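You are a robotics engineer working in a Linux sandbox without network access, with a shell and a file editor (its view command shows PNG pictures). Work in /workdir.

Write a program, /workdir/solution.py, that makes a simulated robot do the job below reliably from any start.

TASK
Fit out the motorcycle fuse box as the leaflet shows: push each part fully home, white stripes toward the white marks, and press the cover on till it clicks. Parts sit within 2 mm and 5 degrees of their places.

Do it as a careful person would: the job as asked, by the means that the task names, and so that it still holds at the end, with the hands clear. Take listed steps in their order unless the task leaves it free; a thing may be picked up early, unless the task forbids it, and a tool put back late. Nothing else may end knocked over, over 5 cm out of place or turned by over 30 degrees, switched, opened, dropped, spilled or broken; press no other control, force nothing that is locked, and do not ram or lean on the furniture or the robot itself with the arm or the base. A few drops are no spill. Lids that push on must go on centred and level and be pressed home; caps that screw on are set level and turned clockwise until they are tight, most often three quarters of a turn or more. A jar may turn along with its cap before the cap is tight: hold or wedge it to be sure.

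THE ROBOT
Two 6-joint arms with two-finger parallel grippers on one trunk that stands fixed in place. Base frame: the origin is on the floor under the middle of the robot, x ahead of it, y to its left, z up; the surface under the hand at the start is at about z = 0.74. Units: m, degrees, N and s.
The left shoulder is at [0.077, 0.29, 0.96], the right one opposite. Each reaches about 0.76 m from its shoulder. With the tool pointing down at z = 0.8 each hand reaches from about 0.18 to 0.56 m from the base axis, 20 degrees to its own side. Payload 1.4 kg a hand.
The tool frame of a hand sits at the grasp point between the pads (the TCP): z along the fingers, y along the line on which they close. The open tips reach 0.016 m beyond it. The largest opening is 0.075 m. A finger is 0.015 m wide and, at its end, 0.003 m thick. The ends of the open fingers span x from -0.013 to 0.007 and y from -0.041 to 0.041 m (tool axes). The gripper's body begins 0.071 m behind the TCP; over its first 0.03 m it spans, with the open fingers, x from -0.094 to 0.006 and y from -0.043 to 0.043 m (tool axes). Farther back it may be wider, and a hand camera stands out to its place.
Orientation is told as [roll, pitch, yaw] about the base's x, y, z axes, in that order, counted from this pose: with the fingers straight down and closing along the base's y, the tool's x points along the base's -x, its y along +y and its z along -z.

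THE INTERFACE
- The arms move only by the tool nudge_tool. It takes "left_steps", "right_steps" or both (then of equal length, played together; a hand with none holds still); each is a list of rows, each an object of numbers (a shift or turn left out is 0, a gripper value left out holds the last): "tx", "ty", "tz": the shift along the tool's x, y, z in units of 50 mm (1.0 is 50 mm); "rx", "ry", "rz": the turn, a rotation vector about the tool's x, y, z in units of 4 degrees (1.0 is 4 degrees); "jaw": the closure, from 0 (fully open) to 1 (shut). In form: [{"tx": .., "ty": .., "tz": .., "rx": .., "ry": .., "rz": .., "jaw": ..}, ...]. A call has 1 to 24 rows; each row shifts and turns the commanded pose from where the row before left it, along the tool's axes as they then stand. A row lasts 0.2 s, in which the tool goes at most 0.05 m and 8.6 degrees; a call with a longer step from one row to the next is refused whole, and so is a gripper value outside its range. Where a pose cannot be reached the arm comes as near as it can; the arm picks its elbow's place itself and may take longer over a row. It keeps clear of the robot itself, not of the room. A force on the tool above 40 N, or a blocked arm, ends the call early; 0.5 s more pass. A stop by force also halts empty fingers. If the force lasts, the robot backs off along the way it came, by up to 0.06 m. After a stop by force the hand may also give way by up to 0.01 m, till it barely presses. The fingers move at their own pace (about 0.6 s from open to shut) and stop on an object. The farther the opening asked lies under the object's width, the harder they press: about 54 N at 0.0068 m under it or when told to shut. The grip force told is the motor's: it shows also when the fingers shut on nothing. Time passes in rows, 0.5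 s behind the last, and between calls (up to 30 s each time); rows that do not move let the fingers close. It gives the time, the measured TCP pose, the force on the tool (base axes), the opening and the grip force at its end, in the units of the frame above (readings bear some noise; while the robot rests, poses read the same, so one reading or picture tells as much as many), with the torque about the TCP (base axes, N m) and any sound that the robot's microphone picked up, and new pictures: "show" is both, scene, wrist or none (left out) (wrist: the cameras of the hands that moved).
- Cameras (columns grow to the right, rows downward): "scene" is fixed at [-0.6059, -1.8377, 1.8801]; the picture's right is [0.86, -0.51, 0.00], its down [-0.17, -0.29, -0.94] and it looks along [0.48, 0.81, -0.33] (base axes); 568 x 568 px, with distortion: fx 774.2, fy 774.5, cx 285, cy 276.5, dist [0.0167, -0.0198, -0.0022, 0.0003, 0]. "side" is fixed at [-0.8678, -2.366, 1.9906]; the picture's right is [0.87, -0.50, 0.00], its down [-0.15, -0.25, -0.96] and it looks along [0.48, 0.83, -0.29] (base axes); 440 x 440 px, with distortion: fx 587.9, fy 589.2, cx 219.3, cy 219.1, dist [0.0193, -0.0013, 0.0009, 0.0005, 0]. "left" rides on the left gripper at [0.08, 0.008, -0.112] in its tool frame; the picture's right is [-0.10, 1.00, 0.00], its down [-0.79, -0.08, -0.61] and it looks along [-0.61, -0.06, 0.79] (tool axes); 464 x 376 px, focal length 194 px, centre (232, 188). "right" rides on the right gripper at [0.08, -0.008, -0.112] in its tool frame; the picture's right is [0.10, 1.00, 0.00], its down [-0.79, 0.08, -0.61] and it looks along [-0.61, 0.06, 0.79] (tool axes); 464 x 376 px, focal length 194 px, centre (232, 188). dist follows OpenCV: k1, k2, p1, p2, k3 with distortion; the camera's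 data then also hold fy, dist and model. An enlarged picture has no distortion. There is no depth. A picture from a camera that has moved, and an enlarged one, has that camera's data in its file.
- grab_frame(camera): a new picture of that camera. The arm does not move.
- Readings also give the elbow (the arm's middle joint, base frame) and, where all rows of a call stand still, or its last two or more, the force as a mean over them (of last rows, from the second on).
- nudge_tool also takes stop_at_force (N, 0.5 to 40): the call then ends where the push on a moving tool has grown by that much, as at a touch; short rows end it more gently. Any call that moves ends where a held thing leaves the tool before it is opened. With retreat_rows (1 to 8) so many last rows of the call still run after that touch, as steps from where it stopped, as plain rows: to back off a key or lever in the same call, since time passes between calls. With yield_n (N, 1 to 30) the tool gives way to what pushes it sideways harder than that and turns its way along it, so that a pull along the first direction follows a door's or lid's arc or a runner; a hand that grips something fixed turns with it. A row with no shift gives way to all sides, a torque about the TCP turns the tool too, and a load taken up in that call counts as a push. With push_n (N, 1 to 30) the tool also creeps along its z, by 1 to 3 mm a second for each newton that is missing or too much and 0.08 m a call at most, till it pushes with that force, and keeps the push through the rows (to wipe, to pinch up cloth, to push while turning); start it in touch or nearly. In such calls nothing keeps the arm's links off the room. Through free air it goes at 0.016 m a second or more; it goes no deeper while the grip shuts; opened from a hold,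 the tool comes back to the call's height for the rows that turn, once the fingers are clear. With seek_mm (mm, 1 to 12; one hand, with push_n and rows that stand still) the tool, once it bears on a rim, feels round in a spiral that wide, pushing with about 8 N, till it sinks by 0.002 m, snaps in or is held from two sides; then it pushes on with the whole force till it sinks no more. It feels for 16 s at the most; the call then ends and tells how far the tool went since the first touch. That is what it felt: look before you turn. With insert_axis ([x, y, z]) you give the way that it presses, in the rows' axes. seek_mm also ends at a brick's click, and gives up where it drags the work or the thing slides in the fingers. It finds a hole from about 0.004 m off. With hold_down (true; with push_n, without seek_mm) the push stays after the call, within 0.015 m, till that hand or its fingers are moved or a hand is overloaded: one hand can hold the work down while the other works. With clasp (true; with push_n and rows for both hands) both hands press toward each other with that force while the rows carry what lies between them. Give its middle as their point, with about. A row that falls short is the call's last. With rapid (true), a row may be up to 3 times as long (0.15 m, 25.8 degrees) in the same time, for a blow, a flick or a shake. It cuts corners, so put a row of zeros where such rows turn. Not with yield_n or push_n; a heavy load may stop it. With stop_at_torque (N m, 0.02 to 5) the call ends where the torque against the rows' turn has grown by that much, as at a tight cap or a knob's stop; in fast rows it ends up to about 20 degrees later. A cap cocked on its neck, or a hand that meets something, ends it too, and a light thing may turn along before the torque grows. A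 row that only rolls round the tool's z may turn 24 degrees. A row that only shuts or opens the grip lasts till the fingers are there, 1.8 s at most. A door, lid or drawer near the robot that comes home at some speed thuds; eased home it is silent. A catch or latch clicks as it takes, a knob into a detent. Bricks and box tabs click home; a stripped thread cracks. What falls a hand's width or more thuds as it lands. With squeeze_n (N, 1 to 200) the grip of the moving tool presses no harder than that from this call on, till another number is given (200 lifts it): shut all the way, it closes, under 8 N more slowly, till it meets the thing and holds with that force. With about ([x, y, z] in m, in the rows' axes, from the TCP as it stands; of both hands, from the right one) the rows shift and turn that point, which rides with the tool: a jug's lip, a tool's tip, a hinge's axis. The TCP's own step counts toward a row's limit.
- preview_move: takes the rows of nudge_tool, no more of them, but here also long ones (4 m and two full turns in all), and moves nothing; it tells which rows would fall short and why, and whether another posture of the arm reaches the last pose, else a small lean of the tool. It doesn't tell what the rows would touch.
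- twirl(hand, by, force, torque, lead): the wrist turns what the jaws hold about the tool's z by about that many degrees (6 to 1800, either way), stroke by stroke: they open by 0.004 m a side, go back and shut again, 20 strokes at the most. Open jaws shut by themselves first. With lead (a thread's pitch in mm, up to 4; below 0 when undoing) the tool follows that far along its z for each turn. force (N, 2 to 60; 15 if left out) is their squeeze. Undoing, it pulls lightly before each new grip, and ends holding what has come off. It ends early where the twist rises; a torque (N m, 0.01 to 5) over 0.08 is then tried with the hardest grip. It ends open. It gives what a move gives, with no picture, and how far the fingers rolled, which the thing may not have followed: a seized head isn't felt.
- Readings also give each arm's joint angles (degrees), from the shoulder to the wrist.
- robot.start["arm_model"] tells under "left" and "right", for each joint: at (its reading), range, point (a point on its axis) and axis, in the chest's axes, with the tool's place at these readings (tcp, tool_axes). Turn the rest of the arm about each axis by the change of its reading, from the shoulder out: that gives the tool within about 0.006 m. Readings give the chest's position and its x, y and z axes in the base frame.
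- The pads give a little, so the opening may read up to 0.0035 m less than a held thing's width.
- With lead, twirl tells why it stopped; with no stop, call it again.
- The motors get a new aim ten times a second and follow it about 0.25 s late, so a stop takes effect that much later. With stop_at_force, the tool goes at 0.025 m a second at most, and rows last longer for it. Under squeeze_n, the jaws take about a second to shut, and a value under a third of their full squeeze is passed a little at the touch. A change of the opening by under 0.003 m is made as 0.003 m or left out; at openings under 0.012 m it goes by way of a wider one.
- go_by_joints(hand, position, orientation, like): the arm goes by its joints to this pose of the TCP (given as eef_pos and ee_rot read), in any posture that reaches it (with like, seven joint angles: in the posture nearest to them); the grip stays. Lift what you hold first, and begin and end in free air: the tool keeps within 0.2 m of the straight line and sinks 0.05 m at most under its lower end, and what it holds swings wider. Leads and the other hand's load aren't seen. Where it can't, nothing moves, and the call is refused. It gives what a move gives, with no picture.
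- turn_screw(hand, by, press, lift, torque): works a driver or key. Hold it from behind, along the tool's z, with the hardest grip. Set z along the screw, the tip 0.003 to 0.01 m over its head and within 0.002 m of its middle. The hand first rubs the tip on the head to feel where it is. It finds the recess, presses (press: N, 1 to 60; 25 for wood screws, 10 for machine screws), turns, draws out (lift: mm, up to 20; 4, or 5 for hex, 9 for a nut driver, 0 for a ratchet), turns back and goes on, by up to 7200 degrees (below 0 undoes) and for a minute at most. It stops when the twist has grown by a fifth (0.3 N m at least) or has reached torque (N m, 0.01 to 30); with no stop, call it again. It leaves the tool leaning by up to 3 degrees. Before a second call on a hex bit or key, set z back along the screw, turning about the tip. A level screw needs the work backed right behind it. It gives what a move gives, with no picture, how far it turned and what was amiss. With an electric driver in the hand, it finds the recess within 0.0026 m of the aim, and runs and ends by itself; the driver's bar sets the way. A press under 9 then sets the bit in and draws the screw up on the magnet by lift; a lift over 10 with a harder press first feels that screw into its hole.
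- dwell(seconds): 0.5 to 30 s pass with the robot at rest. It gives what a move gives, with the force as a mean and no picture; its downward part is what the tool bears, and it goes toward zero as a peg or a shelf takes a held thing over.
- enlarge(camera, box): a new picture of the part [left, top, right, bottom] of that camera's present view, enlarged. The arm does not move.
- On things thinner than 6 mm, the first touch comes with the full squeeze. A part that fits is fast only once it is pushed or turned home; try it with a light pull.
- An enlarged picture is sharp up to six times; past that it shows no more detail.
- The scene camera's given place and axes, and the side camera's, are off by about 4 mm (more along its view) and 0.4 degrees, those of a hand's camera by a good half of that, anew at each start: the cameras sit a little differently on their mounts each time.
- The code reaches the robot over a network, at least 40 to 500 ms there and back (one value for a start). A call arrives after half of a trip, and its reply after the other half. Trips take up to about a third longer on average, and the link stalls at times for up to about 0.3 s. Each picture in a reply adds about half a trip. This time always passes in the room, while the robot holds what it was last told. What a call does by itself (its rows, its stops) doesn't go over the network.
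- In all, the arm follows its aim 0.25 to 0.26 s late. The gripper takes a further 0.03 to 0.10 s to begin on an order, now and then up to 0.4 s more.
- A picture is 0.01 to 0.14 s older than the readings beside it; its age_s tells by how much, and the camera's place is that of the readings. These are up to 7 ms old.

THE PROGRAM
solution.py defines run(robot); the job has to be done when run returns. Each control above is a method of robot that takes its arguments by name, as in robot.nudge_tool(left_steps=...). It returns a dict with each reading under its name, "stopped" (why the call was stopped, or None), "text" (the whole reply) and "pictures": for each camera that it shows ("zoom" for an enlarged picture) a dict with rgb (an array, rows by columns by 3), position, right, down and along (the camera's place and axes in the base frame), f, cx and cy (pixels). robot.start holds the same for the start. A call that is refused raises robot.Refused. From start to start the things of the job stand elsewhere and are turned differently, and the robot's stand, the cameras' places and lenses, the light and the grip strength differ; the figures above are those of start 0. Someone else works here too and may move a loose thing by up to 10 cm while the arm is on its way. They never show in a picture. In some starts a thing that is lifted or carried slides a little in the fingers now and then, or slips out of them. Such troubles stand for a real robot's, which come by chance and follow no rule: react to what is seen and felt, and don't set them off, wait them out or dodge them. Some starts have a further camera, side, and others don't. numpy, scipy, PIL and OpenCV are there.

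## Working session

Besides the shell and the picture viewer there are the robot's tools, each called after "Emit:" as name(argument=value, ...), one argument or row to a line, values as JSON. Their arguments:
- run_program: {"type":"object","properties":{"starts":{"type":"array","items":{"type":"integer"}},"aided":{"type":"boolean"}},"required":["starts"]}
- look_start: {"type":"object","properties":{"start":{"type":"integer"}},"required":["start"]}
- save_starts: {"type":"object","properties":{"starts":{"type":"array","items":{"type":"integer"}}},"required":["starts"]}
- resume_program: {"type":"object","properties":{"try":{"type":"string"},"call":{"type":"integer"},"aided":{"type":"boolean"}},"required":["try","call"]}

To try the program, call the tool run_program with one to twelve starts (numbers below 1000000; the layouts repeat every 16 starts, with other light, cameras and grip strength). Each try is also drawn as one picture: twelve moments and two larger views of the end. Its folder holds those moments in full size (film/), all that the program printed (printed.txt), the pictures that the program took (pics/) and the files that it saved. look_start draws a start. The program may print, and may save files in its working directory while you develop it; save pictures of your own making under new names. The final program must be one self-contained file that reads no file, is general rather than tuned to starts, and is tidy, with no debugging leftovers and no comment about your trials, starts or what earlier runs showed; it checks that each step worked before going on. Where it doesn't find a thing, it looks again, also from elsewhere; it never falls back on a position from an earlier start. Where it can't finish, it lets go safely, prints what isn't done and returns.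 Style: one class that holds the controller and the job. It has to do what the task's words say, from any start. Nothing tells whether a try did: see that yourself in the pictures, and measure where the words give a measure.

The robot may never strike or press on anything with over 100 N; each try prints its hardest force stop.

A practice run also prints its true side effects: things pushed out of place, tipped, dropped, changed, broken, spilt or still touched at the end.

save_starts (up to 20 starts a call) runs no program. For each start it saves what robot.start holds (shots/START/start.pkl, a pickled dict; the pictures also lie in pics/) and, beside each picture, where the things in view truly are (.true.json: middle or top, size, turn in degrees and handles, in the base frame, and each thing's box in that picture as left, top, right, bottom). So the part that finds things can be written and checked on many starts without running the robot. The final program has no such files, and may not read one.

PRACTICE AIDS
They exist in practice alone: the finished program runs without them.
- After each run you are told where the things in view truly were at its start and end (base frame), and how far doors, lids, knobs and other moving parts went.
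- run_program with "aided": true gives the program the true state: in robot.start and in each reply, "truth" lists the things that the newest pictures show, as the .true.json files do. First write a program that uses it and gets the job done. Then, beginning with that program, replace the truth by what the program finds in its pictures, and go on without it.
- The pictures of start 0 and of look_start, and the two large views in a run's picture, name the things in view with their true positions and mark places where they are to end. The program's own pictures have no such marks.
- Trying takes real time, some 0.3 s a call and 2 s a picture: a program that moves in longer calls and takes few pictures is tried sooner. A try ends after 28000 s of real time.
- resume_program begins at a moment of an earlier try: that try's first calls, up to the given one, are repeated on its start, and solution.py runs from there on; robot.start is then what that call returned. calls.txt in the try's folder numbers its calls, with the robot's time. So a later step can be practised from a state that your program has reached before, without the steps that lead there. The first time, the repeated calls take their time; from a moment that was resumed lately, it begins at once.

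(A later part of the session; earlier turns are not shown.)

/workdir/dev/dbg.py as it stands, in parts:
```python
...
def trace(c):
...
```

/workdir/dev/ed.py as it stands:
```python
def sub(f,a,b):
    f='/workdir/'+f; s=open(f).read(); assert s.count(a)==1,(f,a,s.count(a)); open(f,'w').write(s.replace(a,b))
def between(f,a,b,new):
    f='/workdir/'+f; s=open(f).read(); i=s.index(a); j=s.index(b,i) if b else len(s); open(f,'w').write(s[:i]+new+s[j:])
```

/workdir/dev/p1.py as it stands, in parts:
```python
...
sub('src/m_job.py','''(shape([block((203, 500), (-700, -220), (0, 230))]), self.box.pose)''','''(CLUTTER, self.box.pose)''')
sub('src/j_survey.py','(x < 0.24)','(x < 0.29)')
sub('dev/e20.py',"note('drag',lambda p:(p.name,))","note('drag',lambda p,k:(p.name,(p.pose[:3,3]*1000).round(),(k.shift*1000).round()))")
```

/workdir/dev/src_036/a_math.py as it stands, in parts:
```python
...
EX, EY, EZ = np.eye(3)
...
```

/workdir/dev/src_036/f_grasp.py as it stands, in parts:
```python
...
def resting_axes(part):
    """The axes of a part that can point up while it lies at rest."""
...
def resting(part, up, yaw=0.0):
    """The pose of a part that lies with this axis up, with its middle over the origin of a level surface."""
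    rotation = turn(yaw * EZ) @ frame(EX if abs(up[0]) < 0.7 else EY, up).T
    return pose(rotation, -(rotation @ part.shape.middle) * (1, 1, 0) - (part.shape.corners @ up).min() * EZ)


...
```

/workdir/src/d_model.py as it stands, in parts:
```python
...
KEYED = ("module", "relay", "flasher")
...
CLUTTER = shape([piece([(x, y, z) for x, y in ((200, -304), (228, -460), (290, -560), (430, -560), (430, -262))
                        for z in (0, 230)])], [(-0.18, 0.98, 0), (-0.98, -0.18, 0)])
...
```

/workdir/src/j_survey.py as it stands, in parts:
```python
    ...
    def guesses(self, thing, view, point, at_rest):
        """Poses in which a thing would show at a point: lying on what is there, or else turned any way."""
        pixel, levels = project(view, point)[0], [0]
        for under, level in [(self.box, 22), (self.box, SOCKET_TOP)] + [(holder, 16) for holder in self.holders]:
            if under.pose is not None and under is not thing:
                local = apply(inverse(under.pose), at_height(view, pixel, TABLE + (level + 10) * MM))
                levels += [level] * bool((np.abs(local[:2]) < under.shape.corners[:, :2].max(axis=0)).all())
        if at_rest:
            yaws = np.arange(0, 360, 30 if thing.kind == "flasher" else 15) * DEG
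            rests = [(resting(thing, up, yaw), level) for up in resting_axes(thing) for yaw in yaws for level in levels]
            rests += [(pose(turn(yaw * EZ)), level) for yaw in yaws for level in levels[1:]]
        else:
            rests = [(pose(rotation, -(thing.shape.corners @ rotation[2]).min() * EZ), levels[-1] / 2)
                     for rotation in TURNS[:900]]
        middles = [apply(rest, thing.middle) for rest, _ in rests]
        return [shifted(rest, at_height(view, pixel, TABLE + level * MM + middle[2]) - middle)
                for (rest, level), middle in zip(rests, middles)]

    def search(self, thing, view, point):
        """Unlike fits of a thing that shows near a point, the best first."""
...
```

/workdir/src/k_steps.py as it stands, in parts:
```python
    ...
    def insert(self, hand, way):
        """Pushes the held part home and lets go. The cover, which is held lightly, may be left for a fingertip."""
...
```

View /workdir/dev/out/a.png

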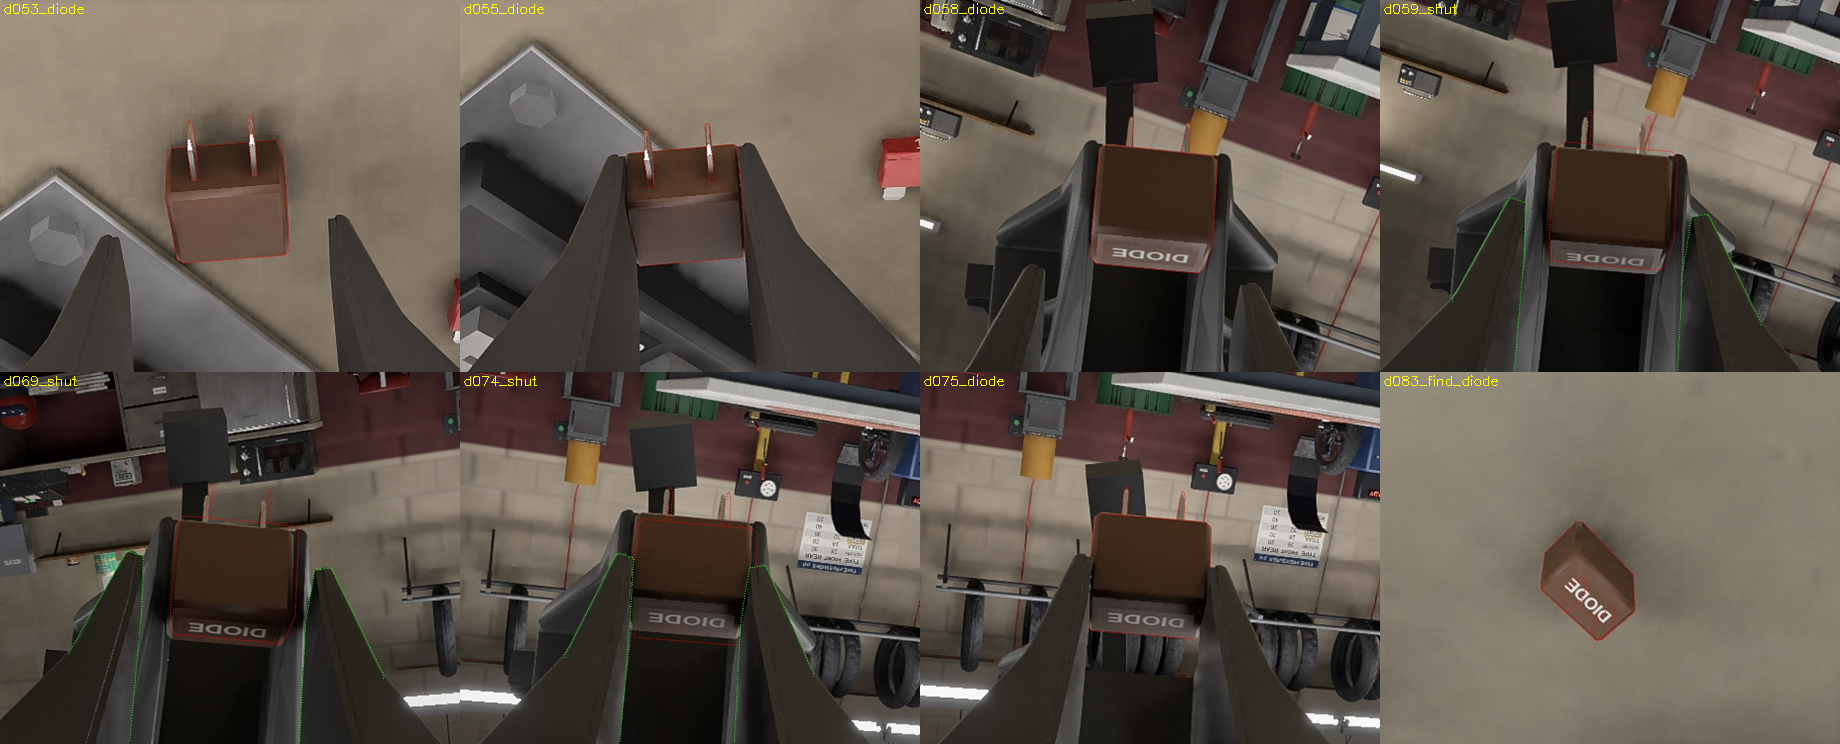

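```bash
cd /workdir; sed -n 60,131p src/f_grasp.py; cat > dev/t59.py <<'E'
import glob,re,collections,numpy as np
S=collections.defaultdict(lambda:[0,0])
for f in sorted(glob.glob('/workdir/runs/03[3-6]*/trace.txt')):
    L=[l.rstrip() for l in open(f) if l[0] in '>!#']
    for i,l in enumerate(L):
        if l.startswith('## call'): part=re.search(r'\d+ (.*) t=',l)[1].split()[-1]
        if l.startswith('> hand_over'):
            c=[np.array(x.split(),float) for x in re.findall(r'c\[(.*?)\]',l)]; same=abs(c[0]@c[1])>0.8
            bad='hand_over' in L[i+1] and L[i+1][0]=='!'
            S[part,same][bad]+=1
            if bad: print(f.split('/')[-2][9:],part,l[12:],L[i+1][16:70])
print(dict(S))
E
python3 dev/t59.py | cut -c1-230
```

```text
def seats_of(part):
    """The poses in the box's frame at which a part is home."""
    return [part.seat, part.seat @ pose(turn(np.pi * EZ))][:1 + (part.kind not in KEYED)]


def drawn_back(place, distance):
    return shifted(place, -distance * place[:3, 2])


def finger_marks(opening):
    """Points along the edges of the fingers, in the tool's frame."""
    rim = np.vstack([np.linspace(a, b, 7) for a, b in zip(TIPS, np.roll(TIPS, -1, axis=0))])
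    return np.array([(x, way * (opening / 2 + out), z) for x, z in rim for way in (1, -1) for out in (0, 3 * MM)])


def overhang(part, hold):
    """How far the pads fall short of a part's outermost corners, so that they may squeeze it out."""
    points, short = apply(inverse(hold.pose), part.shape.corners), 0.0
    for reach in (points[:, 1], -points[:, 1]):
        ends = points[reach > reach.max() - 0.8 * MM][:, [0, 2]]
        marks = np.vstack(np.linspace(ends, ends.mean(axis=0), 3))
        short += max(0, (marks @ PAD_SIDES[:, :2].T + PAD_SIDES[:, 2]).max(axis=1).min())
    return short


def touches():
    """Tool poses in which the lowest edge of the shut fingertips lies at the origin."""
    tips, found = np.vstack([solid.points for solid in hand_shape(1, 0).solids[:2]]), []
    for bearing, pitch, roll in itertools.product(range(-70, 71, 7), range(0, 69, 4), (0, 90, -90)):
        rotation = turn(bearing * DEG * EZ) @ turn(-pitch * DEG * EY) @ FINGERS_DOWN @ turn(roll * DEG * EZ)
        points = tips @ rotation.T
        low = points[:, 2].min()
        middle = np.average(points, axis=0, weights=np.exp((low - points[:, 2]) / MM))
        found.append(pose(rotation, -np.r_[middle[:2], low]))
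    return np.array(found)


TOUCHES = touches()


def resting_axes(part):
    """The axes of a part that can point up while it lies at rest."""
    if part.kind == "flasher":
        return [turn(a * DEG * EZ) @ EX for a in range(0, 360, 30)] + [-EZ]
    if part.kind in ("relay", "module"):
        return [EX, -EX, EY, -EY, -EZ]
    return {"fuse": [EY, -EY], "diode": [EX, -EX, EY, -EY, -EZ]}.get(part.kind, [EZ])


def alike(part, a, b):
    """Whether a part at these two poses is turned about the same way, as far as one can tell."""
    flips = [pose(), pose(turn(np.pi * EZ))][:1 + (part.kind not in KEYED)]
    return min(apart(a @ flip, b)[1] for flip in flips) < 25 * DEG


def resting(part, up, yaw=0.0):
    """The pose of a part that lies with this axis up, with its middle over the origin of a level surface."""
    rotation = turn(yaw * EZ) @ frame(EX if abs(up[0]) < 0.7 else EY, up).T
    return pose(rotation, -(rotation @ part.shape.middle) * (1, 1, 0) - (part.shape.corners @ up).min() * EZ)


def stable_up(part, place):
    """The axis of a part that will point up once it lies flat."""
    up = place[2, :3]
    if part.kind == "flasher" and abs(up[2]) < 0.7:
        return unit(up * (1, 1, 0))
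    return np.eye(3)[np.abs(up).argmax()] * np.sign(up[np.abs(up).argmax()])


def handing_cost(gap):
    """The cost of a change of hands with this gap between them."""
    return np.where(gap >= MM, HANDING + 2 * np.clip(1 - gap / (4.5 * MM), 0, 1), np.inf)
101 diode @314 left c[0 -1 0] z[0.9 0 -0.4] a63 p[-15   0   9] -> c[0 -1 0] z[-0.5 0 -0.9] a38 p[ 8  0 27] 2.9 diode the fingers missed the part fit/carry_on/hand_ov
101 fuse @876 left c[0 1 0] z[0.8 0 0.6] a67 p[-12   0  -5] -> c[0 -1 0] z[-0.2 0 -1] a41 p[ 2  0 24] 3.5 blue fuse stopped in row 19 (right hand): the force on
107 relay @458 right c[1 0 0] z[0 1 0] a549 p[ 2  0 16] -> c[0 1 0] z[0.5 0 -0.9] a117 p[-2  0 32] 1.8 start relay the part is not where it was fit/carry_on/
99 module @392 left c[0 -1 0] z[-1 0 0] a248 p[11  0  5] -> c[0 1 0] z[0.7 0 -0.7] a289 p[-3  0 38] 3.6 ignition module the fingers missed the part fit/carry_
116 relay @687 left c[0 1 0] z[-1 0 -0.1] a304 p[2 0 4] -> c[0 1 0] z[0.6 0 -0.8] a114 p[-4  0 31] 2.8 fan relay the part is not where it was fit/carry_on/ha
116 relay @697 left c[0 1 0] z[-1 0 -0.1] a297 p[1 1 4] -> c[0 1 0] z[0.6 0 -0.8] a114 p[-4  0 31] 2.6 fan relay the part is not where it was fit/carry_on/ha
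116 relay @710 left c[0 1 0] z[-1 0 -0.1] a312 p[1 1 4] -> c[0 1 0] z[0.6 0 -0.8] a114 p[-4  0 31] 3.0 fan relay the part is not where it was fit/carry_on/ha
116 relay @722 left c[0 1 0] z[-1 0 -0.1] a295 p[1 1 4] -> c[0 1 0] z[0.6 0 -0.8] a114 p[-4  0 31] 2.8 fan relay the part is not where it was fit/carry_on/ha
113 fuse @973 left c[1 0 0] z[0 1 0] a31 p[ -2 -13   0] -> c[0 -1 0] z[-0.4 0 -0.9] a70 p[ 2  0 21] 2.1 yellow fuse the fingers missed the part fit/carry_on/h
117 fuse @964 left c[-1 0 0] z[0 -1 0] a12 p[-1 16  6] -> c[0 1 0] z[0.4 0 -0.9] a70 p[-4  0 21] 3.1 blue fuse the fingers missed the part fit/carry_on/han
119 diode @291 left c[0 -1 0] z[-1 0 0.2] a41 p[15 -1 -2] -> c[0 1 0] z[0.6 0 -0.8] a49 p[-6  0 26] 2.6 diode the fingers missed the part fit/carry_on/hand_ov
119 diode @311 left c[0 -1 0] z[-1 0 0.2] a50 p[14 -1 -2] -> c[0 1 0] z[0.6 0 -0.8] a49 p[-6  0 26] 2.6 diode the fingers missed the part fit/carry_on/hand_ov
119 diode @331 left c[0 -1 0] z[-1 0 0.1] a23 p[18 -2 -1] -> c[0 1 0] z[0.6 0 -0.8] a83 p[-8  0 23] 2.5 diode the fingers missed the part fit/carry_on/hand_ov
122 relay @616 left c[1 0 0] z[0 1 0] a461 p[ 0 -2 11] -> c[0 1 0] z[0.5 0 -0.9] a117 p[-6  0 32] 1.6 start relay the fingers missed the part fit/carry_on/h
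122 relay @921 left c[1 0 0] z[0 1 0] a533 p[-1 -1 14] -> c[0 1 0] z[0.4 0 -0.9] a123 p[-4  0 32] 1.4 fan relay the fingers missed the part fit/carry_on/han
124 fuse @1261 left c[-1 0 0] z[0 -1 0] a54 p[ 0 13  4] -> c[0 1 0] z[0.2 0 -1] a78 p[-2  0 21] 2.7  blue fuse the fingers missed the part fit/carry_on/ha
126 relay @565 right c[1 0 0] z[0 0.9 0.4] a514 p[ 0 -3 16] -> c[0 1 0] z[0.5 0 -0.9] a117 p[-6  0 32] 1.6 lights relay the part is not where it was fit/carry_on
{('diode', np.True_): [22, 4], ('relay', np.False_): [77, 4], ('flasher', np.False_): [28, 0], ('fuse', np.False_): [173, 3], ('module', np.True_): [26, 1], ('fuse', np.True_): [2, 1], ('relay', np.True_): [3, 4], ('module', np.Fa
```

```bash
cd /workdir; cat > dev/p4.py <<'E'
import sys; sys.path.insert(0,'dev')
from ed import *
sub('src/j_survey.py','''            rests = [(resting(thing, up, yaw), level) for up in resting_axes(thing) for yaw in yaws for level in levels]
''','''            ups = resting_axes(thing) + [EZ] * (thing.kind in ("diode", *KEYED))
            rests = [(resting(thing, up, yaw), level) for up in ups for yaw in yaws for level in levels]
''')
E
python3 dev/p4.py; ./mk dev/dbg.py dev/e20.py
```

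```text
(no output)
```

Emit:
run_program(
  starts=[128,129,130,131,132,133,134,135,136,137,138,139],
)

```text
start 128: the program ran to its end; ended at 2135 s after 1286 calls; force stops 0; side effects: none; picture: runs/037_start128/film.png
truly, at the start (base frame, m): red blade fuse middle [0.584, 0.049, 0.742], turned 146.0 degrees; green blade fuse middle [0.474, 0.023, 0.742], turned 66.0 degrees; blue blade fuse middle [0.535, 0.074, 0.742], turned -63.0 degrees; orange blade fuse middle [0.366, 0.062, 0.742], turned 164.0 degrees; yellow blade fuse middle [0.647, 0.092, 0.742], turned 160.0 degrees; purple blade fuse middle [0.664, -0.16, 0.742], turned -157.0 degrees; black relay middle [0.346, -0.029, 0.754], turned 33.0 degrees; black relay middle [0.414, -0.271, 0.754], turned -54.0 degrees; black relay middle [0.406, -0.381, 0.754], turned 33.0 degrees; flasher can middle [0.519, 0.324, 0.755], turned -34.0 degrees; ignition module middle [0.421, -0.491, 0.752], turned -148.0 degrees; brown diode middle [0.414, 0.222, 0.746], turned 95.0 degrees; clear fuse cover middle [0.35, -0.137, 0.752], turned -13.0 degrees; fuse holder middle [0.535, 0.16, 0.748], turned -90.0 degrees; relay holder middle [0.545, -0.4, 0.748], turned -90.0 degrees
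truly, at the end (base frame, m): red blade fuse middle [0.51, -0.055, 0.777], turned 90.0 degrees; green blade fuse middle [0.51, -0.081, 0.777], turned 90.0 degrees; blue blade fuse middle [0.51, -0.107, 0.777], turned 90.0 degrees; orange blade fuse middle [0.51, -0.133, 0.777], turned -90.0 degrees; yellow blade fuse middle [0.51, -0.159, 0.777], turned -90.0 degrees; purple blade fuse middle [0.51, -0.185, 0.777], turned -90.0 degrees; black relay middle [0.562, -0.045, 0.782], turned -89.0 degrees; black relay middle [0.562, -0.145, 0.782], turned -90.0 degrees; black relay middle [0.561, -0.095, 0.783], turned -90.0 degrees; flasher can middle [0.562, -0.195, 0.786], turned -90.0 degrees; ignition module middle [0.614, -0.08, 0.79], turned -90.0 degrees; brown diode middle [0.614, -0.17, 0.779], turned -90.0 degrees; clear fuse cover middle [0.51, -0.12, 0.779], turned 90.0 degrees; relay holder middle [0.545, -0.4, 0.748], turned -90.0 degrees
All parts are home and the cover is on.

start 129: the program ran to its end; ended at 2298 s after 1488 calls; force stops 3, the hardest at 44 N; side effects: none; picture: runs/037_start129/film.png
truly, at the start (base frame, m): red blade fuse middle [0.494, 0.195, 0.742], turned -45.0 degrees; green blade fuse middle [0.436, 0.206, 0.742], turned 146.0 degrees; blue blade fuse middle [0.435, 0.034, 0.742], turned -157.0 degrees; orange blade fuse middle [0.393, 0.008, 0.742], turned -108.0 degrees; yellow blade fuse middle [0.326, 0.086, 0.742], turned -91.0 degrees; purple blade fuse middle [0.588, 0.495, 0.742], turned -82.0 degrees; black relay middle [0.686, -0.206, 0.754], turned 66.0 degrees; black relay middle [0.689, 0.014, 0.754], turned -58.0 degrees; black relay middle [0.376, -0.327, 0.754], turned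 -136.0 degrees; flasher can middle [0.32, 0.161, 0.755], turned -173.0 degrees; ignition module middle [0.59, -0.25, 0.772], turned -90.0 degrees; brown diode middle [0.38, 0.358, 0.746], turned -161.0 degrees; clear fuse cover middle [0.356, -0.097, 0.752], turned -126.0 degrees; relay holder middle [0.545, -0.25, 0.748], turned -90.0 degrees; fuse holder middle [0.535, 0.31, 0.748], turned -90.0 degrees
truly, at the end (base frame, m): red blade fuse middle [0.51, 0.095, 0.777], turned 90.0 degrees; green blade fuse middle [0.51, 0.069, 0.777], turned -90.0 degrees; blue blade fuse middle [0.51, 0.043, 0.777], turned 90.0 degrees; orange blade fuse middle [0.51, 0.017, 0.777], turned -90.0 degrees; yellow blade fuse middle [0.51, -0.009, 0.777], turned 90.0 degrees; purple blade fuse middle [0.51, -0.035, 0.777], turned -90.0 degrees; black relay middle [0.562, 0.105, 0.782], turned -90.0 degrees; black relay middle [0.562, 0.005, 0.783], turned -91.0 degrees; black relay middle [0.562, 0.055, 0.782], turned -90.0 degrees; flasher can middle [0.562, -0.045, 0.786], turned -89.0 degrees; ignition module middle [0.614, 0.07, 0.791], turned -90.0 degrees; brown diode middle [0.614, -0.02, 0.779], turned 90.0 degrees; clear fuse cover middle [0.51, 0.03, 0.779], turned -90.0 degrees; fuse holder middle [0.535, 0.31, 0.748], turned -90.0 degrees; relay holder middle [0.545, -0.251, 0.748], turned -90.0 degrees
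start relay: it does not go down
green fuse: the part is not where it was
yellow fuse: it does not go down
All parts are home and the cover is on.

start 130: the program ran to its end; ended at 2089 s after 1351 calls; force stops 2, the hardest at 40 N; side effects: none; picture: runs/037_start130/film.png
truly, at the start (base frame, m): red blade fuse middle [0.442, 0.268, 0.742], turned -10.0 degrees; green blade fuse middle [0.408, 0.051, 0.742], turned -174.0 degrees; blue blade fuse middle [0.465, 0.16, 0.742], turned 180.0 degrees; orange blade fuse middle [0.638, 0.343, 0.742], turned -160.0 degrees; yellow blade fuse middle [0.706, 0.176, 0.742], turned -38.0 degrees; purple blade fuse middle [0.458, -0.159, 0.742], turned 179.0 degrees; black relay middle [0.488, -0.462, 0.754], turned -63.0 degrees; black relay middle [0.566, -0.23, 0.754], turned 162.0 degrees; black relay middle [0.492, -0.522, 0.754], turned 133.0 degrees; flasher can middle [0.358, 0.14, 0.755], turned -78.0 degrees; ignition module middle [0.737, -0.292, 0.752], turned -22.0 degrees; brown diode middle [0.464, 0.211, 0.746], turned -116.0 degrees; clear fuse cover middle [0.384, -0.153, 0.752], turned 93.0 degrees; relay holder middle [0.595, -0.35, 0.748], turned -90.0 degrees
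truly, at the end (base frame, m): red blade fuse middle [0.56, -0.005, 0.777], turned 90.0 degrees; green blade fuse middle [0.56, -0.031, 0.777], turned 90.0 degrees; blue blade fuse middle [0.56, -0.057, 0.777], turned 90.0 degrees; orange blade fuse middle [0.56, -0.083, 0.777], turned 90.0 degrees; yellow blade fuse middle [0.56, -0.109, 0.777], turned -90.0 degrees; purple blade fuse middle [0.56, -0.135, 0.777], turned 90.0 degrees; black relay middle [0.612, -0.045, 0.783], turned -90.0 degrees; black relay middle [0.612, 0.005, 0.782], turned -91.0 degrees; black relay middle [0.612, -0.095, 0.782], turned -90.0 degrees; flasher can middle [0.612, -0.145, 0.786], turned -90.0 degrees; ignition module middle [0.664, -0.03, 0.79], turned -91.0 degrees; brown diode middle [0.664, -0.12, 0.779], turned -90.0 degrees; clear fuse cover middle [0.56, -0.07, 0.779], turned -90.0 degrees; relay holder middle [0.595, -0.35, 0.748], turned -90.0 degrees
ignition module: stopped in row 6 (left hand): the held thing left the tool; the comman
green fuse: the part is not where it was
All parts are home and the cover is on.

start 131: the program ran to its end; ended at 2461 s after 1546 calls; force stops 0; side effects: none; picture: runs/037_start131/film.png
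truly, at the start (base frame, m): red blade fuse middle [0.704, 0.081, 0.742], turned -62.0 degrees; green blade fuse middle [0.582, 0.05, 0.742], turned -175.0 degrees; blue blade fuse middle [0.538, 0.041, 0.742], turned 165.0 degrees; orange blade fuse middle [0.401, -0.084, 0.742], turned -102.0 degrees; yellow blade fuse middle [0.456, 0.078, 0.742], turned -3.0 degrees; purple blade fuse middle [0.691, 0.037, 0.742], turned -101.0 degrees; black relay middle [0.426, -0.208, 0.754], turned 127.0 degrees; black relay middle [0.44, -0.442, 0.754], turned 75.0 degrees; black relay middle [0.621, -0.549, 0.754], turned 157.0 degrees; flasher can middle [0.357, 0.235, 0.755], turned -94.0 degrees; ignition module middle [0.44, -0.299, 0.752], turned 96.0 degrees; brown diode middle [0.481, 0.257, 0.746], turned -145.0 degrees; clear fuse cover middle [0.339, -0.114, 0.752], turned -95.0 degrees; fuse holder middle [0.585, 0.16, 0.748], turned -90.0 degrees; relay holder middle [0.595, -0.4, 0.748], turned -90.0 degrees
truly, at the end (base frame, m): red blade fuse middle [0.56, -0.055, 0.777], turned -90.0 degrees; green blade fuse middle [0.56, -0.081, 0.777], turned 90.0 degrees; blue blade fuse middle [0.56, -0.107, 0.777], turned 90.0 degrees; orange blade fuse middle [0.56, -0.133, 0.777], turned 90.0 degrees; yellow blade fuse middle [0.56, -0.159, 0.777], turned -90.0 degrees; purple blade fuse middle [0.56, -0.185, 0.777], turned 90.0 degrees; black relay middle [0.612, -0.045, 0.782], turned -90.0 degrees; black relay middle [0.612, -0.095, 0.782], turned -90.0 degrees; black relay middle [0.612, -0.145, 0.782], turned -90.0 degrees; flasher can middle [0.612, -0.195, 0.786], turned -90.0 degrees; ignition module middle [0.665, -0.08, 0.791], turned -90.0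 degrees; brown diode middle [0.664, -0.17, 0.779], turned -91.0 degrees; clear fuse cover middle [0.56, -0.12, 0.779], turned 90.0 degrees; relay holder middle [0.595, -0.4, 0.748], turned -90.0 degrees
green fuse: it does not go down
blue fuse: it does not go down
All parts are home and the cover is on.

start 132: the program ran to its end; ended at 2540 s after 1415 calls; force stops 0; side effects: none; picture: runs/037_start132/film.png
truly, at the start (base frame, m): red blade fuse middle [0.37, 0.115, 0.742], turned 129.0 degrees; green blade fuse middle [0.472, -0.02, 0.742], turned -48.0 degrees; blue blade fuse middle [0.73, 0.25, 0.742], turned 144.0 degrees; orange blade fuse middle [0.383, 0.0, 0.742], turned -147.0 degrees; yellow blade fuse middle [0.532, 0.103, 0.742], turned 157.0 degrees; purple blade fuse middle [0.708, 0.065, 0.742], turned 69.0 degrees; black relay middle [0.425, -0.303, 0.754], turned 0.0 degrees; black relay middle [0.573, -0.207, 0.756], turned -90.0 degrees; black relay middle [0.464, -0.368, 0.754], turned 149.0 degrees; flasher can middle [0.706, 0.151, 0.755], turned -179.0 degrees; ignition module middle [0.674, -0.249, 0.759], turned -27.0 degrees; brown diode middle [0.456, 0.329, 0.746], turned 162.0 degrees; clear fuse cover middle [0.438, -0.148, 0.752], turned 68.0 degrees; fuse holder middle [0.585, 0.21, 0.748], turned -90.0 degrees; relay holder middle [0.595, -0.35, 0.748], turned -90.0 degrees
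truly, at the end (base frame, m): red blade fuse middle [0.56, -0.005, 0.777], turned 90.0 degrees; green blade fuse middle [0.56, -0.031, 0.777], turned 90.0 degrees; blue blade fuse middle [0.56, -0.057, 0.777], turned 90.0 degrees; orange blade fuse middle [0.56, -0.083, 0.777], turned 90.0 degrees; yellow blade fuse middle [0.56, -0.109, 0.777], turned 90.0 degrees; purple blade fuse middle [0.56, -0.135, 0.777], turned -90.0 degrees; black relay middle [0.611, -0.096, 0.783], turned -90.0 degrees; black relay middle [0.612, -0.045, 0.783], turned -90.0 degrees; black relay middle [0.612, 0.005, 0.783], turned -91.0 degrees; flasher can middle [0.612, -0.145, 0.786], turned -90.0 degrees; ignition module middle [0.663, -0.03, 0.791], turned -90.0 degrees; brown diode middle [0.664, -0.12, 0.779], turned -89.0 degrees; clear fuse cover middle [0.56, -0.07, 0.779], turned -90.0 degrees; relay holder middle [0.595, -0.35, 0.748], turned -90.0 degrees; fuse holder middle [0.585, 0.21, 0.748], turned -90.0 degrees
red fuse: the part is not where it was
All parts are home and the cover is on.

start 133: the program ran to its end; ended at 2561 s after 1389 calls; force stops 0; side effects: none; picture: runs/037_start133/film.png
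truly, at the start (base frame, m): red blade fuse middle [0.648, 0.074, 0.742], turned 139.0 degrees; green blade fuse middle [0.423, -0.144, 0.742], turned 58.0 degrees; blue blade fuse middle [0.661, 0.141, 0.742], turned 106.0 degrees; orange blade fuse middle [0.364, -0.112, 0.742], turned -145.0 degrees; yellow blade fuse middle [0.485, -0.014, 0.742], turned -122.0 degrees; purple blade fuse middle [0.245, -0.032, 0.742], turned 147.0 degrees; black relay middle [0.401, -0.365, 0.754], turned 49.0 degrees; black relay middle [0.435, -0.429, 0.754], turned -84.0 degrees; black relay middle [0.375, -0.215, 0.754], turned 156.0 degrees; flasher can middle [0.496, 0.255, 0.755], turned 137.0 degrees; ignition module middle [0.314, -0.303, 0.752], turned -101.0 degrees; brown diode middle [0.543, 0.011, 0.746], turned -134.0 degrees; clear fuse cover middle [0.362, -0.015, 0.752], turned -4.0 degrees; fuse holder middle [0.535, 0.11, 0.748], turned -90.0 degrees; relay holder middle [0.545, -0.45, 0.748], turned -90.0 degrees
truly, at the end (base frame, m): red blade fuse middle [0.51, -0.105, 0.777], turned 90.0 degrees; green blade fuse middle [0.51, -0.131, 0.777], turned -90.0 degrees; blue blade fuse middle [0.51, -0.157, 0.777], turned -90.0 degrees; orange blade fuse middle [0.51, -0.183, 0.777], turned 90.0 degrees; yellow blade fuse middle [0.51, -0.209, 0.777], turned 90.0 degrees; purple blade fuse middle [0.51, -0.235, 0.777], turned -90.0 degrees; black relay middle [0.562, -0.195, 0.782], turned -90.0 degrees; black relay middle [0.562, -0.145, 0.782], turned -90.0 degrees; black relay middle [0.562, -0.095, 0.782], turned -90.0 degrees; flasher can middle [0.562, -0.245, 0.786], turned -91.0 degrees; ignition module middle [0.614, -0.13, 0.79], turned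 -90.0 degrees; brown diode middle [0.614, -0.22, 0.779], turned -90.0 degrees; clear fuse cover middle [0.51, -0.17, 0.779], turned -90.0 degrees; relay holder middle [0.545, -0.45, 0.748], turned -90.0 degrees
red fuse: the part is not where it was
blue fuse: the fingers missed the part
All parts are home and the cover is on.

start 134: the program ran to its end; ended at 1785 s after 1264 calls; force stops 0; side effects: none; picture: runs/037_start134/film.png
truly, at the start (base frame, m): red blade fuse middle [0.368, 0.273, 0.742], turned 74.0 degrees; green blade fuse middle [0.418, 0.151, 0.742], turned -67.0 degrees; blue blade fuse middle [0.417, 0.037, 0.742], turned 89.0 degrees; orange blade fuse middle [0.656, 0.168, 0.742], turned 66.0 degrees; yellow blade fuse middle [0.487, 0.314, 0.742], turned 163.0 degrees; purple blade fuse middle [0.641, 0.1, 0.742], turned 51.0 degrees; black relay middle [0.372, -0.279, 0.754], turned -149.0 degrees; black relay middle [0.727, -0.274, 0.754], turned -38.0 degrees; black relay middle [0.493, -0.234, 0.754], turned -65.0 degrees; flasher can middle [0.695, 0.07, 0.755], turned 86.0 degrees; ignition module middle [0.541, -0.215, 0.754], turned 112.0 degrees; brown diode middle [0.527, 0.098, 0.746], turned -169.0 degrees; clear fuse cover middle [0.322, -0.076, 0.752], turned 43.0 degrees; fuse holder middle [0.535, 0.21, 0.748], turned -90.0 degrees; relay holder middle [0.545, -0.35, 0.748], turned -90.0 degrees
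truly, at the end (base frame, m): red blade fuse middle [0.51, -0.005, 0.777], turned 90.0 degrees; green blade fuse middle [0.51, -0.031, 0.777], turned -90.0 degrees; blue blade fuse middle [0.51, -0.057, 0.777], turned -90.0 degrees; orange blade fuse middle [0.51, -0.083, 0.777], turned -90.0 degrees; yellow blade fuse middle [0.51, -0.109, 0.777], turned 90.0 degrees; purple blade fuse middle [0.51, -0.135, 0.777], turned 90.0 degrees; black relay middle [0.562, -0.045, 0.782], turned -91.0 degrees; black relay middle [0.562, -0.095, 0.782], turned -90.0 degrees; black relay middle [0.562, 0.005, 0.783], turned -90.0 degrees; flasher can middle [0.562, -0.145, 0.786], turned -90.0 degrees; ignition module middle [0.614, -0.031, 0.791], turned -90.0 degrees; brown diode middle [0.614, -0.12, 0.779], turned -90.0 degrees; clear fuse cover middle [0.51, -0.07, 0.779], turned -90.0 degrees; relay holder middle [0.545, -0.35, 0.748], turned -90.0 degrees; fuse holder middle [0.534, 0.21, 0.748], turned -91.0 degrees
orange fuse: stopped in row 4 (left hand): the held thing left the tool; the comman
blue fuse: the fingers came up against the part
All parts are home and the cover is on.

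start 135: the program ran to its end; ended at 2016 s after 1310 calls; force stops 1, the hardest at 44 N; side effects: none; picture: runs/037_start135/film.png
truly, at the start (base frame, m): red blade fuse middle [0.551, 0.095, 0.742], turned -38.0 degrees; green blade fuse middle [0.623, 0.106, 0.742], turned -33.0 degrees; blue blade fuse middle [0.485, 0.319, 0.742], turned -52.0 degrees; orange blade fuse middle [0.36, 0.194, 0.742], turned 46.0 degrees; yellow blade fuse middle [0.518, 0.133, 0.742], turned 118.0 degrees; purple blade fuse middle [0.691, 0.062, 0.742], turned 97.0 degrees; black relay middle [0.329, -0.209, 0.754], turned 33.0 degrees; black relay middle [0.682, -0.103, 0.754], turned 122.0 degrees; black relay middle [0.69, -0.3, 0.754], turned -45.0 degrees; flasher can middle [0.302, 0.261, 0.755], turned -141.0 degrees; ignition module middle [0.38, -0.353, 0.752], turned -168.0 degrees; brown diode middle [0.484, 0.078, 0.746], turned 55.0 degrees; clear fuse cover middle [0.382, -0.046, 0.752], turned 108.0 degrees; fuse holder middle [0.535, 0.21, 0.748], turned -90.0 degrees; relay holder middle [0.545, -0.35, 0.748], turned -90.0 degrees
truly, at the end (base frame, m): red blade fuse middle [0.51, -0.005, 0.777], turned -90.0 degrees; green blade fuse middle [0.51, -0.031, 0.777], turned 90.0 degrees; blue blade fuse middle [0.51, -0.057, 0.777], turned -90.0 degrees; orange blade fuse middle [0.51, -0.083, 0.777], turned -90.0 degrees; yellow blade fuse middle [0.51, -0.109, 0.777], turned -90.0 degrees; purple blade fuse middle [0.51, -0.135, 0.777], turned 90.0 degrees; black relay middle [0.562, 0.005, 0.782], turned -89.0 degrees; black relay middle [0.562, -0.045, 0.782], turned -90.0 degrees; black relay middle [0.562,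 -0.095, 0.782], turned -90.0 degrees; flasher can middle [0.562, -0.145, 0.786], turned -89.0 degrees; ignition module middle [0.614, -0.031, 0.791], turned -90.0 degrees; brown diode middle [0.614, -0.12, 0.779], turned -90.0 degrees; clear fuse cover middle [0.51, -0.07, 0.779], turned -90.0 degrees; relay holder middle [0.545, -0.35, 0.748], turned -90.0 degrees; fuse holder middle [0.535, 0.21, 0.748], turned -90.0 degrees
fan relay: it lies turned in the fingers
fan relay: it lies turned in the fingers
blue fuse: the fingers came up against the part
blue fuse: it does not go down
blue fuse: out of reach
All parts are home and the cover is on.

start 136: the program ran to its end; ended at 2235 s after 1489 calls; force stops 2, the hardest at 40 N; side effects: none; picture: runs/037_start136/film.png
truly, at the start (base frame, m): red blade fuse middle [0.409, 0.067, 0.742], turned -39.0 degrees; green blade fuse middle [0.417, 0.324, 0.742], turned 110.0 degrees; blue blade fuse middle [0.453, 0.121, 0.742], turned -90.0 degrees; orange blade fuse middle [0.415, 0.008, 0.742], turned -92.0 degrees; yellow blade fuse middle [0.411, 0.152, 0.742], turned 65.0 degrees; purple blade fuse middle [0.494, 0.072, 0.742], turned 108.0 degrees; black relay middle [0.57, -0.219, 0.754], turned 179.0 degrees; black relay middle [0.673, -0.324, 0.754], turned -57.0 degrees; black relay middle [0.297, -0.166, 0.754], turned 151.0 degrees; flasher can middle [0.353, 0.18, 0.755], turned -24.0 degrees; ignition module middle [0.445, -0.205, 0.754], turned -9.0 degrees; brown diode middle [0.686, -0.091, 0.746], turned -84.0 degrees; clear fuse cover middle [0.345, -0.086, 0.752], turned 174.0 degrees; fuse holder middle [0.535, 0.21, 0.748], turned -90.0 degrees; relay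 holder middle [0.545, -0.35, 0.748], turned -90.0 degrees
truly, at the end (base frame, m): red blade fuse middle [0.51, -0.005, 0.777], turned 90.0 degrees; green blade fuse middle [0.51, -0.031, 0.777], turned -90.0 degrees; blue blade fuse middle [0.51, -0.057, 0.777], turned 90.0 degrees; orange blade fuse middle [0.51, -0.083, 0.777], turned 90.0 degrees; yellow blade fuse middle [0.51, -0.109, 0.777], turned 90.0 degrees; purple blade fuse middle [0.51, -0.135, 0.777], turned -90.0 degrees; black relay middle [0.562, -0.045, 0.783], turned -90.0 degrees; black relay middle [0.562, -0.095, 0.782], turned -90.0 degrees; black relay middle [0.562, 0.005, 0.782], turned -90.0 degrees; flasher can middle [0.562, -0.145, 0.786], turned -90.0 degrees; ignition module middle [0.614, -0.03, 0.791], turned -90.0 degrees; brown diode middle [0.614, -0.12, 0.779], turned 90.0 degrees; clear fuse cover middle [0.51, -0.07, 0.779], turned 90.0 degrees; relay holder middle [0.545, -0.35, 0.748], turned -90.0 degrees; fuse holder middle [0.535, 0.21, 0.748], turned -90.0 degrees
diode: the fingers missed the part
diode: stopped in row 3 (right hand): the force on the tool passed its limit 
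start relay: the arm fell short
All parts are home and the cover is on.

start 137: the program ran to its end; ended at 1821 s after 1306 calls; force stops 1, the hardest at 40 N; side effects: none; picture: runs/037_start137/film.png
truly, at the start (base frame, m): red blade fuse middle [0.317, 0.035, 0.742], turned 125.0 degrees; green blade fuse middle [0.313, 0.206, 0.742], turned 102.0 degrees; blue blade fuse middle [0.595, 0.292, 0.742], turned 23.0 degrees; orange blade fuse middle [0.643, 0.189, 0.742], turned -121.0 degrees; yellow blade fuse middle [0.47, 0.372, 0.742], turned 176.0 degrees; purple blade fuse middle [0.426, 0.027, 0.742], turned 145.0 degrees; black relay middle [0.538, 0.073, 0.754], turned -95.0 degrees; black relay middle [0.565, -0.475, 0.754], turned -10.0 degrees; black relay middle [0.327, -0.295, 0.754], turned 143.0 degrees; flasher can middle [0.683, 0.32, 0.755], turned -33.0 degrees; ignition module middle [0.498, -0.276, 0.752], turned -67.0 degrees; brown diode middle [0.638, 0.102, 0.746], turned 100.0 degrees; clear fuse cover middle [0.352, -0.115, 0.752], turned -124.0 degrees; fuse holder middle [0.535, 0.21, 0.748], turned -90.0 degrees; relay holder middle [0.609, -0.335, 0.748], turned -94.0 degrees
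truly, at the end (base frame, m): red blade fuse middle [0.51, -0.005, 0.777], turned -90.0 degrees; green blade fuse middle [0.51, -0.031, 0.777], turned 90.0 degrees; blue blade fuse middle [0.51, -0.057, 0.777], turned 90.0 degrees; orange blade fuse middle [0.51, -0.083, 0.777], turned -90.0 degrees; yellow blade fuse middle [0.51, -0.109, 0.777], turned 90.0 degrees; purple blade fuse middle [0.51, -0.135, 0.777], turned 90.0 degrees; black relay middle [0.562, 0.005, 0.782], turned -90.0 degrees; black relay middle [0.562, -0.096, 0.783], turned -90.0 degrees; black relay middle [0.562, -0.045, 0.783], turned -91.0 degrees; flasher can middle [0.562, -0.145, 0.786], turned -91.0 degrees; ignition module middle [0.614, -0.03, 0.79], turned -90.0 degrees; brown diode middle [0.614, -0.12, 0.779], turned -90.0 degrees; clear fuse cover middle [0.51, -0.07, 0.779], turned 90.0 degrees; fuse holder middle [0.535, 0.21, 0.748], turned -90.0 degrees; relay holder middle [0.609, -0.335, 0.748], turned -94.0 degrees
start relay: the arm fell short
flasher: the fingers came down on something
flasher: the fingers came down on something
flasher: it lies turned in the fingers
flasher: it lies turned in the fingers
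blue fuse: the fingers came up against the part
blue fuse: stopped in row 19 (left hand): the arm was blocked (arm near the other
All parts are home and the cover is on.

start 138: the program ran to its end; ended at 2396 s after 1716 calls; force stops 4, the hardest at 40 N; side effects: none; picture: runs/037_start138/film.png
truly, at the start (base frame, m): red blade fuse middle [0.358, 0.131, 0.742], turned -10.0 degrees; green blade fuse middle [0.463, 0.211, 0.742], turned -52.0 degrees; blue blade fuse middle [0.355, 0.077, 0.742], turned 153.0 degrees; orange blade fuse middle [0.57, 0.218, 0.742], turned -165.0 degrees; yellow blade fuse middle [0.562, 0.259, 0.742], turned -133.0 degrees; black relay middle [0.39, -0.327, 0.754], turned -41.0 degrees; black relay middle [0.665, -0.436, 0.754], turned 8.0 degrees; black relay middle [0.521, -0.332, 0.754], turned -158.0 degrees; flasher can middle [0.353, -0.056, 0.755], turned 30.0 degrees; ignition module middle [0.34, -0.507, 0.752], turned 102.0 degrees; clear fuse cover middle [0.324, -0.236, 0.752], turned -4.0 degrees
truly, at the end (base frame, m): red blade fuse middle [0.51, -0.105, 0.777], turned 90.0 degrees; green blade fuse middle [0.51, -0.131, 0.777], turned -90.0 degrees; blue blade fuse middle [0.51, -0.157, 0.777], turned 90.0 degrees; orange blade fuse middle [0.51, -0.183, 0.777], turned 90.0 degrees; yellow blade fuse middle [0.51, -0.209, 0.777], turned 90.0 degrees; purple blade fuse middle [0.51, -0.235, 0.777], turned 90.0 degrees; black relay middle [0.562, -0.195, 0.782], turned -90.0 degrees; black relay middle [0.562, -0.095, 0.782], turned -90.0 degrees; black relay middle [0.562, -0.145, 0.782], turned -90.0 degrees; flasher can middle [0.562, -0.245, 0.786], turned -89.0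 degrees; ignition module middle [0.614, -0.13, 0.79], turned -90.0 degrees; brown diode middle [0.614, -0.22, 0.779], turned -89.0 degrees; clear fuse cover middle [0.51, -0.17, 0.779], turned -90.0 degrees; relay holder middle [0.545, -0.45, 0.748], turned -90.0 degrees
diode: the arm fell short
diode: there is no free way
diode: the arm fell short
diode: the arm fell short
diode: the arm fell short
start relay: the part is not where it was
flasher: it lies turned in the fingers
purple fuse: the fingers came up against the part
All parts are home and the cover is on.

start 139: the program ran to its end; ended at 2390 s after 1546 calls; force stops 2, the hardest at 40 N; side effects: none; picture: runs/037_start139/film.png
truly, at the start (base frame, m): red blade fuse middle [0.443, 0.061, 0.742], turned -118.0 degrees; green blade fuse middle [0.344, 0.252, 0.742], turned -153.0 degrees; blue blade fuse middle [0.682, 0.123, 0.742], turned -58.0 degrees; orange blade fuse middle [0.676, 0.193, 0.742], turned 48.0 degrees; yellow blade fuse middle [0.617, 0.154, 0.742], turned 6.0 degrees; purple blade fuse middle [0.37, 0.051, 0.742], turned -153.0 degrees; black relay middle [0.459, -0.389, 0.754], turned 122.0 degrees; black relay middle [0.494, -0.184, 0.754], turned -164.0 degrees; black relay middle [0.525, -0.467, 0.754], turned 45.0 degrees; flasher can middle [0.512, 0.4, 0.755], turned 93.0 degrees; ignition module middle [0.409, -0.299, 0.752], turned -159.0 degrees; brown diode middle [0.688, -0.065, 0.746], turned 67.0 degrees; clear fuse cover middle [0.353, -0.089, 0.752], turned -98.0 degrees; relay holder middle [0.545, -0.3, 0.748], turned -90.0 degrees; fuse holder middle [0.535, 0.26, 0.748], turned -90.0 degrees
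truly, at the end (base frame, m): red blade fuse middle [0.51, 0.045, 0.777], turned 90.0 degrees; green blade fuse middle [0.51, 0.019, 0.777], turned -90.0 degrees; blue blade fuse middle [0.51, -0.007, 0.777], turned 90.0 degrees; orange blade fuse middle [0.51, -0.033, 0.777], turned -90.0 degrees; yellow blade fuse middle [0.51, -0.059, 0.777], turned 90.0 degrees; purple blade fuse middle [0.51, -0.085, 0.777], turned 90.0 degrees; black relay middle [0.562, 0.055, 0.782], turned -90.0 degrees; black relay middle [0.562, 0.005, 0.783], turned -90.0 degrees; black relay middle [0.562, -0.045, 0.783], turned -91.0 degrees; flasher can middle [0.562, -0.095, 0.787], turned -89.0 degrees; ignition module middle [0.614, 0.02, 0.79], turned -90.0 degrees; brown diode middle [0.614, -0.07, 0.779], turned -90.0 degrees; clear fuse cover middle [0.51, -0.02, 0.779], turned -90.0 degrees; relay holder middle [0.545, -0.3, 0.748], turned -90.0 degrees; fuse holder middle [0.535, 0.26, 0.748], turned -90.0 degrees
blue fuse: out of reach
blue fuse: the fingers missed the part
diode: there is no free way
diode: there is no free way
diode: there is no free way
diode: there is no free way
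orange fuse: the fingers came up against the part
orange fuse: the fingers came up against the part
yellow fuse: the fingers missed the part
yellow fuse: the fingers came up against the part
All parts are home and the cover is on.
```

```bash
cd /workdir; for s in 134 135 137 138 139; do echo "== $s"; grep -B7 'TROUBLE.*came up' runs/037_start$s/trace.txt | grep -v check_g | cut -c1-190 | head -32; done
```

```text
== 134
> hand_over @861 right c[-1 0 0] z[0 -1 -0.1] a41 p[-2 12  3] -> c[0 1 0] z[0.7 0 -0.7] a59 p[-7  0 21] 3.4
  d200 track s0.82 n42 [2.5 -1.6 0.6 0.4 0.4 0.2]
  d201 track s0.89 n42 [0 -0.3 0.1 -0.1 0.1 0.1]
  settle [-0.6 3.2 2.8] [-0.4 1.6 -1.3] [0.2 0.6 -0.6]
  settle [0.4 6.2 5.4]R [1.6 0.9 0.6] [1.1 0.2 0.6] [1 -0.4 0.1]
  settle [-0.3 4.8 5.1]R [0.5 0.1 0.5]
!! TROUBLE @878 blue fuse the fingers came up against the part fit/carry_on/hand_over
== 135
> hand_over @818 left c[-1 0 0] z[0 -1 0] a36 p[-1 13  1] -> c[0 1 0] z[0.4 0 -0.9] a70 p[-4  0 21] 2.4
  d200 track s0.82 n68 [2.3 -0.4 1.7 0.6 -0.1 0.5]
  d201 track s0.83 n62 [-1 1.6 -0.3 0.1 -0.2 -0.1]
  settle [0.7 -5.6 2.1] [0 -0.2 0.4]
  settle [-2 -3.9 3.1]R [-0.4 -0.1 -0.7]
  settle [-1.7 -2.9 2.9]R [-0.4 -0.8 0.3]
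!! TROUBLE @831 blue fuse the fingers came up against the part fit/carry_on/hand_over
== 137
> hand_over @880 left c[1 0 0] z[0 1 0] a31 p[  0 -14   2] -> c[0 -1 0] z[-0.2 0 -1] a78 p[ 2  0 21] 2.5
  d214 track s0.85 n82 [3 -1.5 1.1 0.5 -0.4 0.5]
  d215 track s0.85 n74 [-1.1 1.3 0 0.4 0 0.1]
  settle [0 -5.7 1.8] [0.5 0.5 1.7] [-0.1 0.4 -1.2]
  settle [-1.1 -4.4 3.9] [-1.1 -1.5 -0.2] [-0.3 -0.7 -0.9]
  settle [-0.8 -3.8 3.2]R [-1.5 -0.8 0.1] [-1.4 -0.8 0] [-1 -0.4 -0.3]
!! TROUBLE @897 blue fuse the fingers came up against the part fit/carry_on/hand_over
== 138
> hand_over @1526 left c[-1 0 0] z[0 -1 0] a43 p[ 0 13  2] -> c[0 1 0] z[0.2 0 -1] a78 p[-2  0 21] 2.5
  d345 track s0.91 n77 [-0.5 -1.7 1.4 0 -0.1 0.7]
  d346 track s0.91 n74 [-1.3 0.8 -0.3 0.3 0.2 0.3]
  settle [-0.1 -2.4 0.3] [2.2 -0.4 2.9] [0.4 0.6 1.7] [-0.9 -0.2 -0.5]
  settle [-2.1 -6.8 0.1]R [-1.9 -2.5 -3] [-1.1 -1.4 -2.9] [-1.4 -0.5 -2.9]
  settle [-2.3 -4.9 0.6]R [-1.5 -1.6 -1.7] [-0.9 -1 -1.6] [-0.8 -0.9 -1.4]
!! TROUBLE @1545 purple fuse the fingers came up against the part fit/carry_on/hand_over
== 139
> hand_over @1181 right c[-1 0 0] z[0 -1 0] a36 p[ 0 13  1] -> c[0 1 0] z[0.4 0 -0.9] a70 p[-4  0 21] 3.0
  d247 track s0.97 n57 [3.1 -1.4 2 0.6 0.2 1.2]
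  d248 track s0.96 n57 [0.5 0.1 -0.2 -0.4 -0.2 0.1]
  settle [0.4 -0.2 3.9] [0.8 -1.5 2.5] [0.7 -1.2 1.3]
  settle [-3 5.1 1.2]R [-1.3 2.9 -2.2] [-1 2.3 -2.2] [-1 2 -2.2]
  settle [-3.3 3.6 1.6]R [-0.8 1.9 -1.2] [-0.1 1.7 -1.7] [0 1.4 -1.4]
!! TROUBLE @1200 orange fuse the fingers came up against the part fit/carry_on/hand_over
--
> hand_over @1204 right c[-1 0 0] z[0 -1 0] a32 p[ 0 13  1] -> c[0 -1 0] z[-0.5 0 -0.9] a104 p[ 3  0 19] 2.8
  d251 track s0.92 n54 [1 -1.3 1.8 1 0.2 -0.2]
  d252 track s0.93 n48 [-1.5 -1.9 -0.9 -0.2 -0.1 -0.4]
  settle [1.1 2.8 7] [0.2 0.7 -0.3]
  settle [-4.7 5.2 5.9]R [-4 0.4 -0.2]R [-1.5 1.5 -1.4] [-0.8 0.9 -1.2]
  settle [-3.9 3.7 4.5]R [-1.6 1.1 -0.5] [-0.9 0.5 -1.2] [-0.7 0.4 -1]
!! TROUBLE @1224 orange fuse the fingers came up against the part fit/carry_on/hand_over
--
> hand_over @1345 left c[-1 0 0] z[0 -1 0] a38 p[ 0 12  1] -> c[0 -1 0] z[-0.2 0 -1] a120 p[ 2  0 19] 2.4
  d280 track s0.97 n77 [3 2 2.7 0.6 0 -0.8]
  d281 track s0.95 n70 [0.4 -0.4 -0.1 0.2 -0.3 0]
  settle [-2 -3 1.5] [-1 -0.2 0.4]
  settle [-4.7 -2.4 4.5]R [-0.8 -1.3 0.1] [-0.1 -1.1 0.2] [0.1 -0.8 -0.1]
  settle [-4.6 -2.6 4.4]R [0.1 -1 -0.3]
!! TROUBLE @1361 yellow fuse the fingers came up against the part fit/carry_on/hand_over
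```

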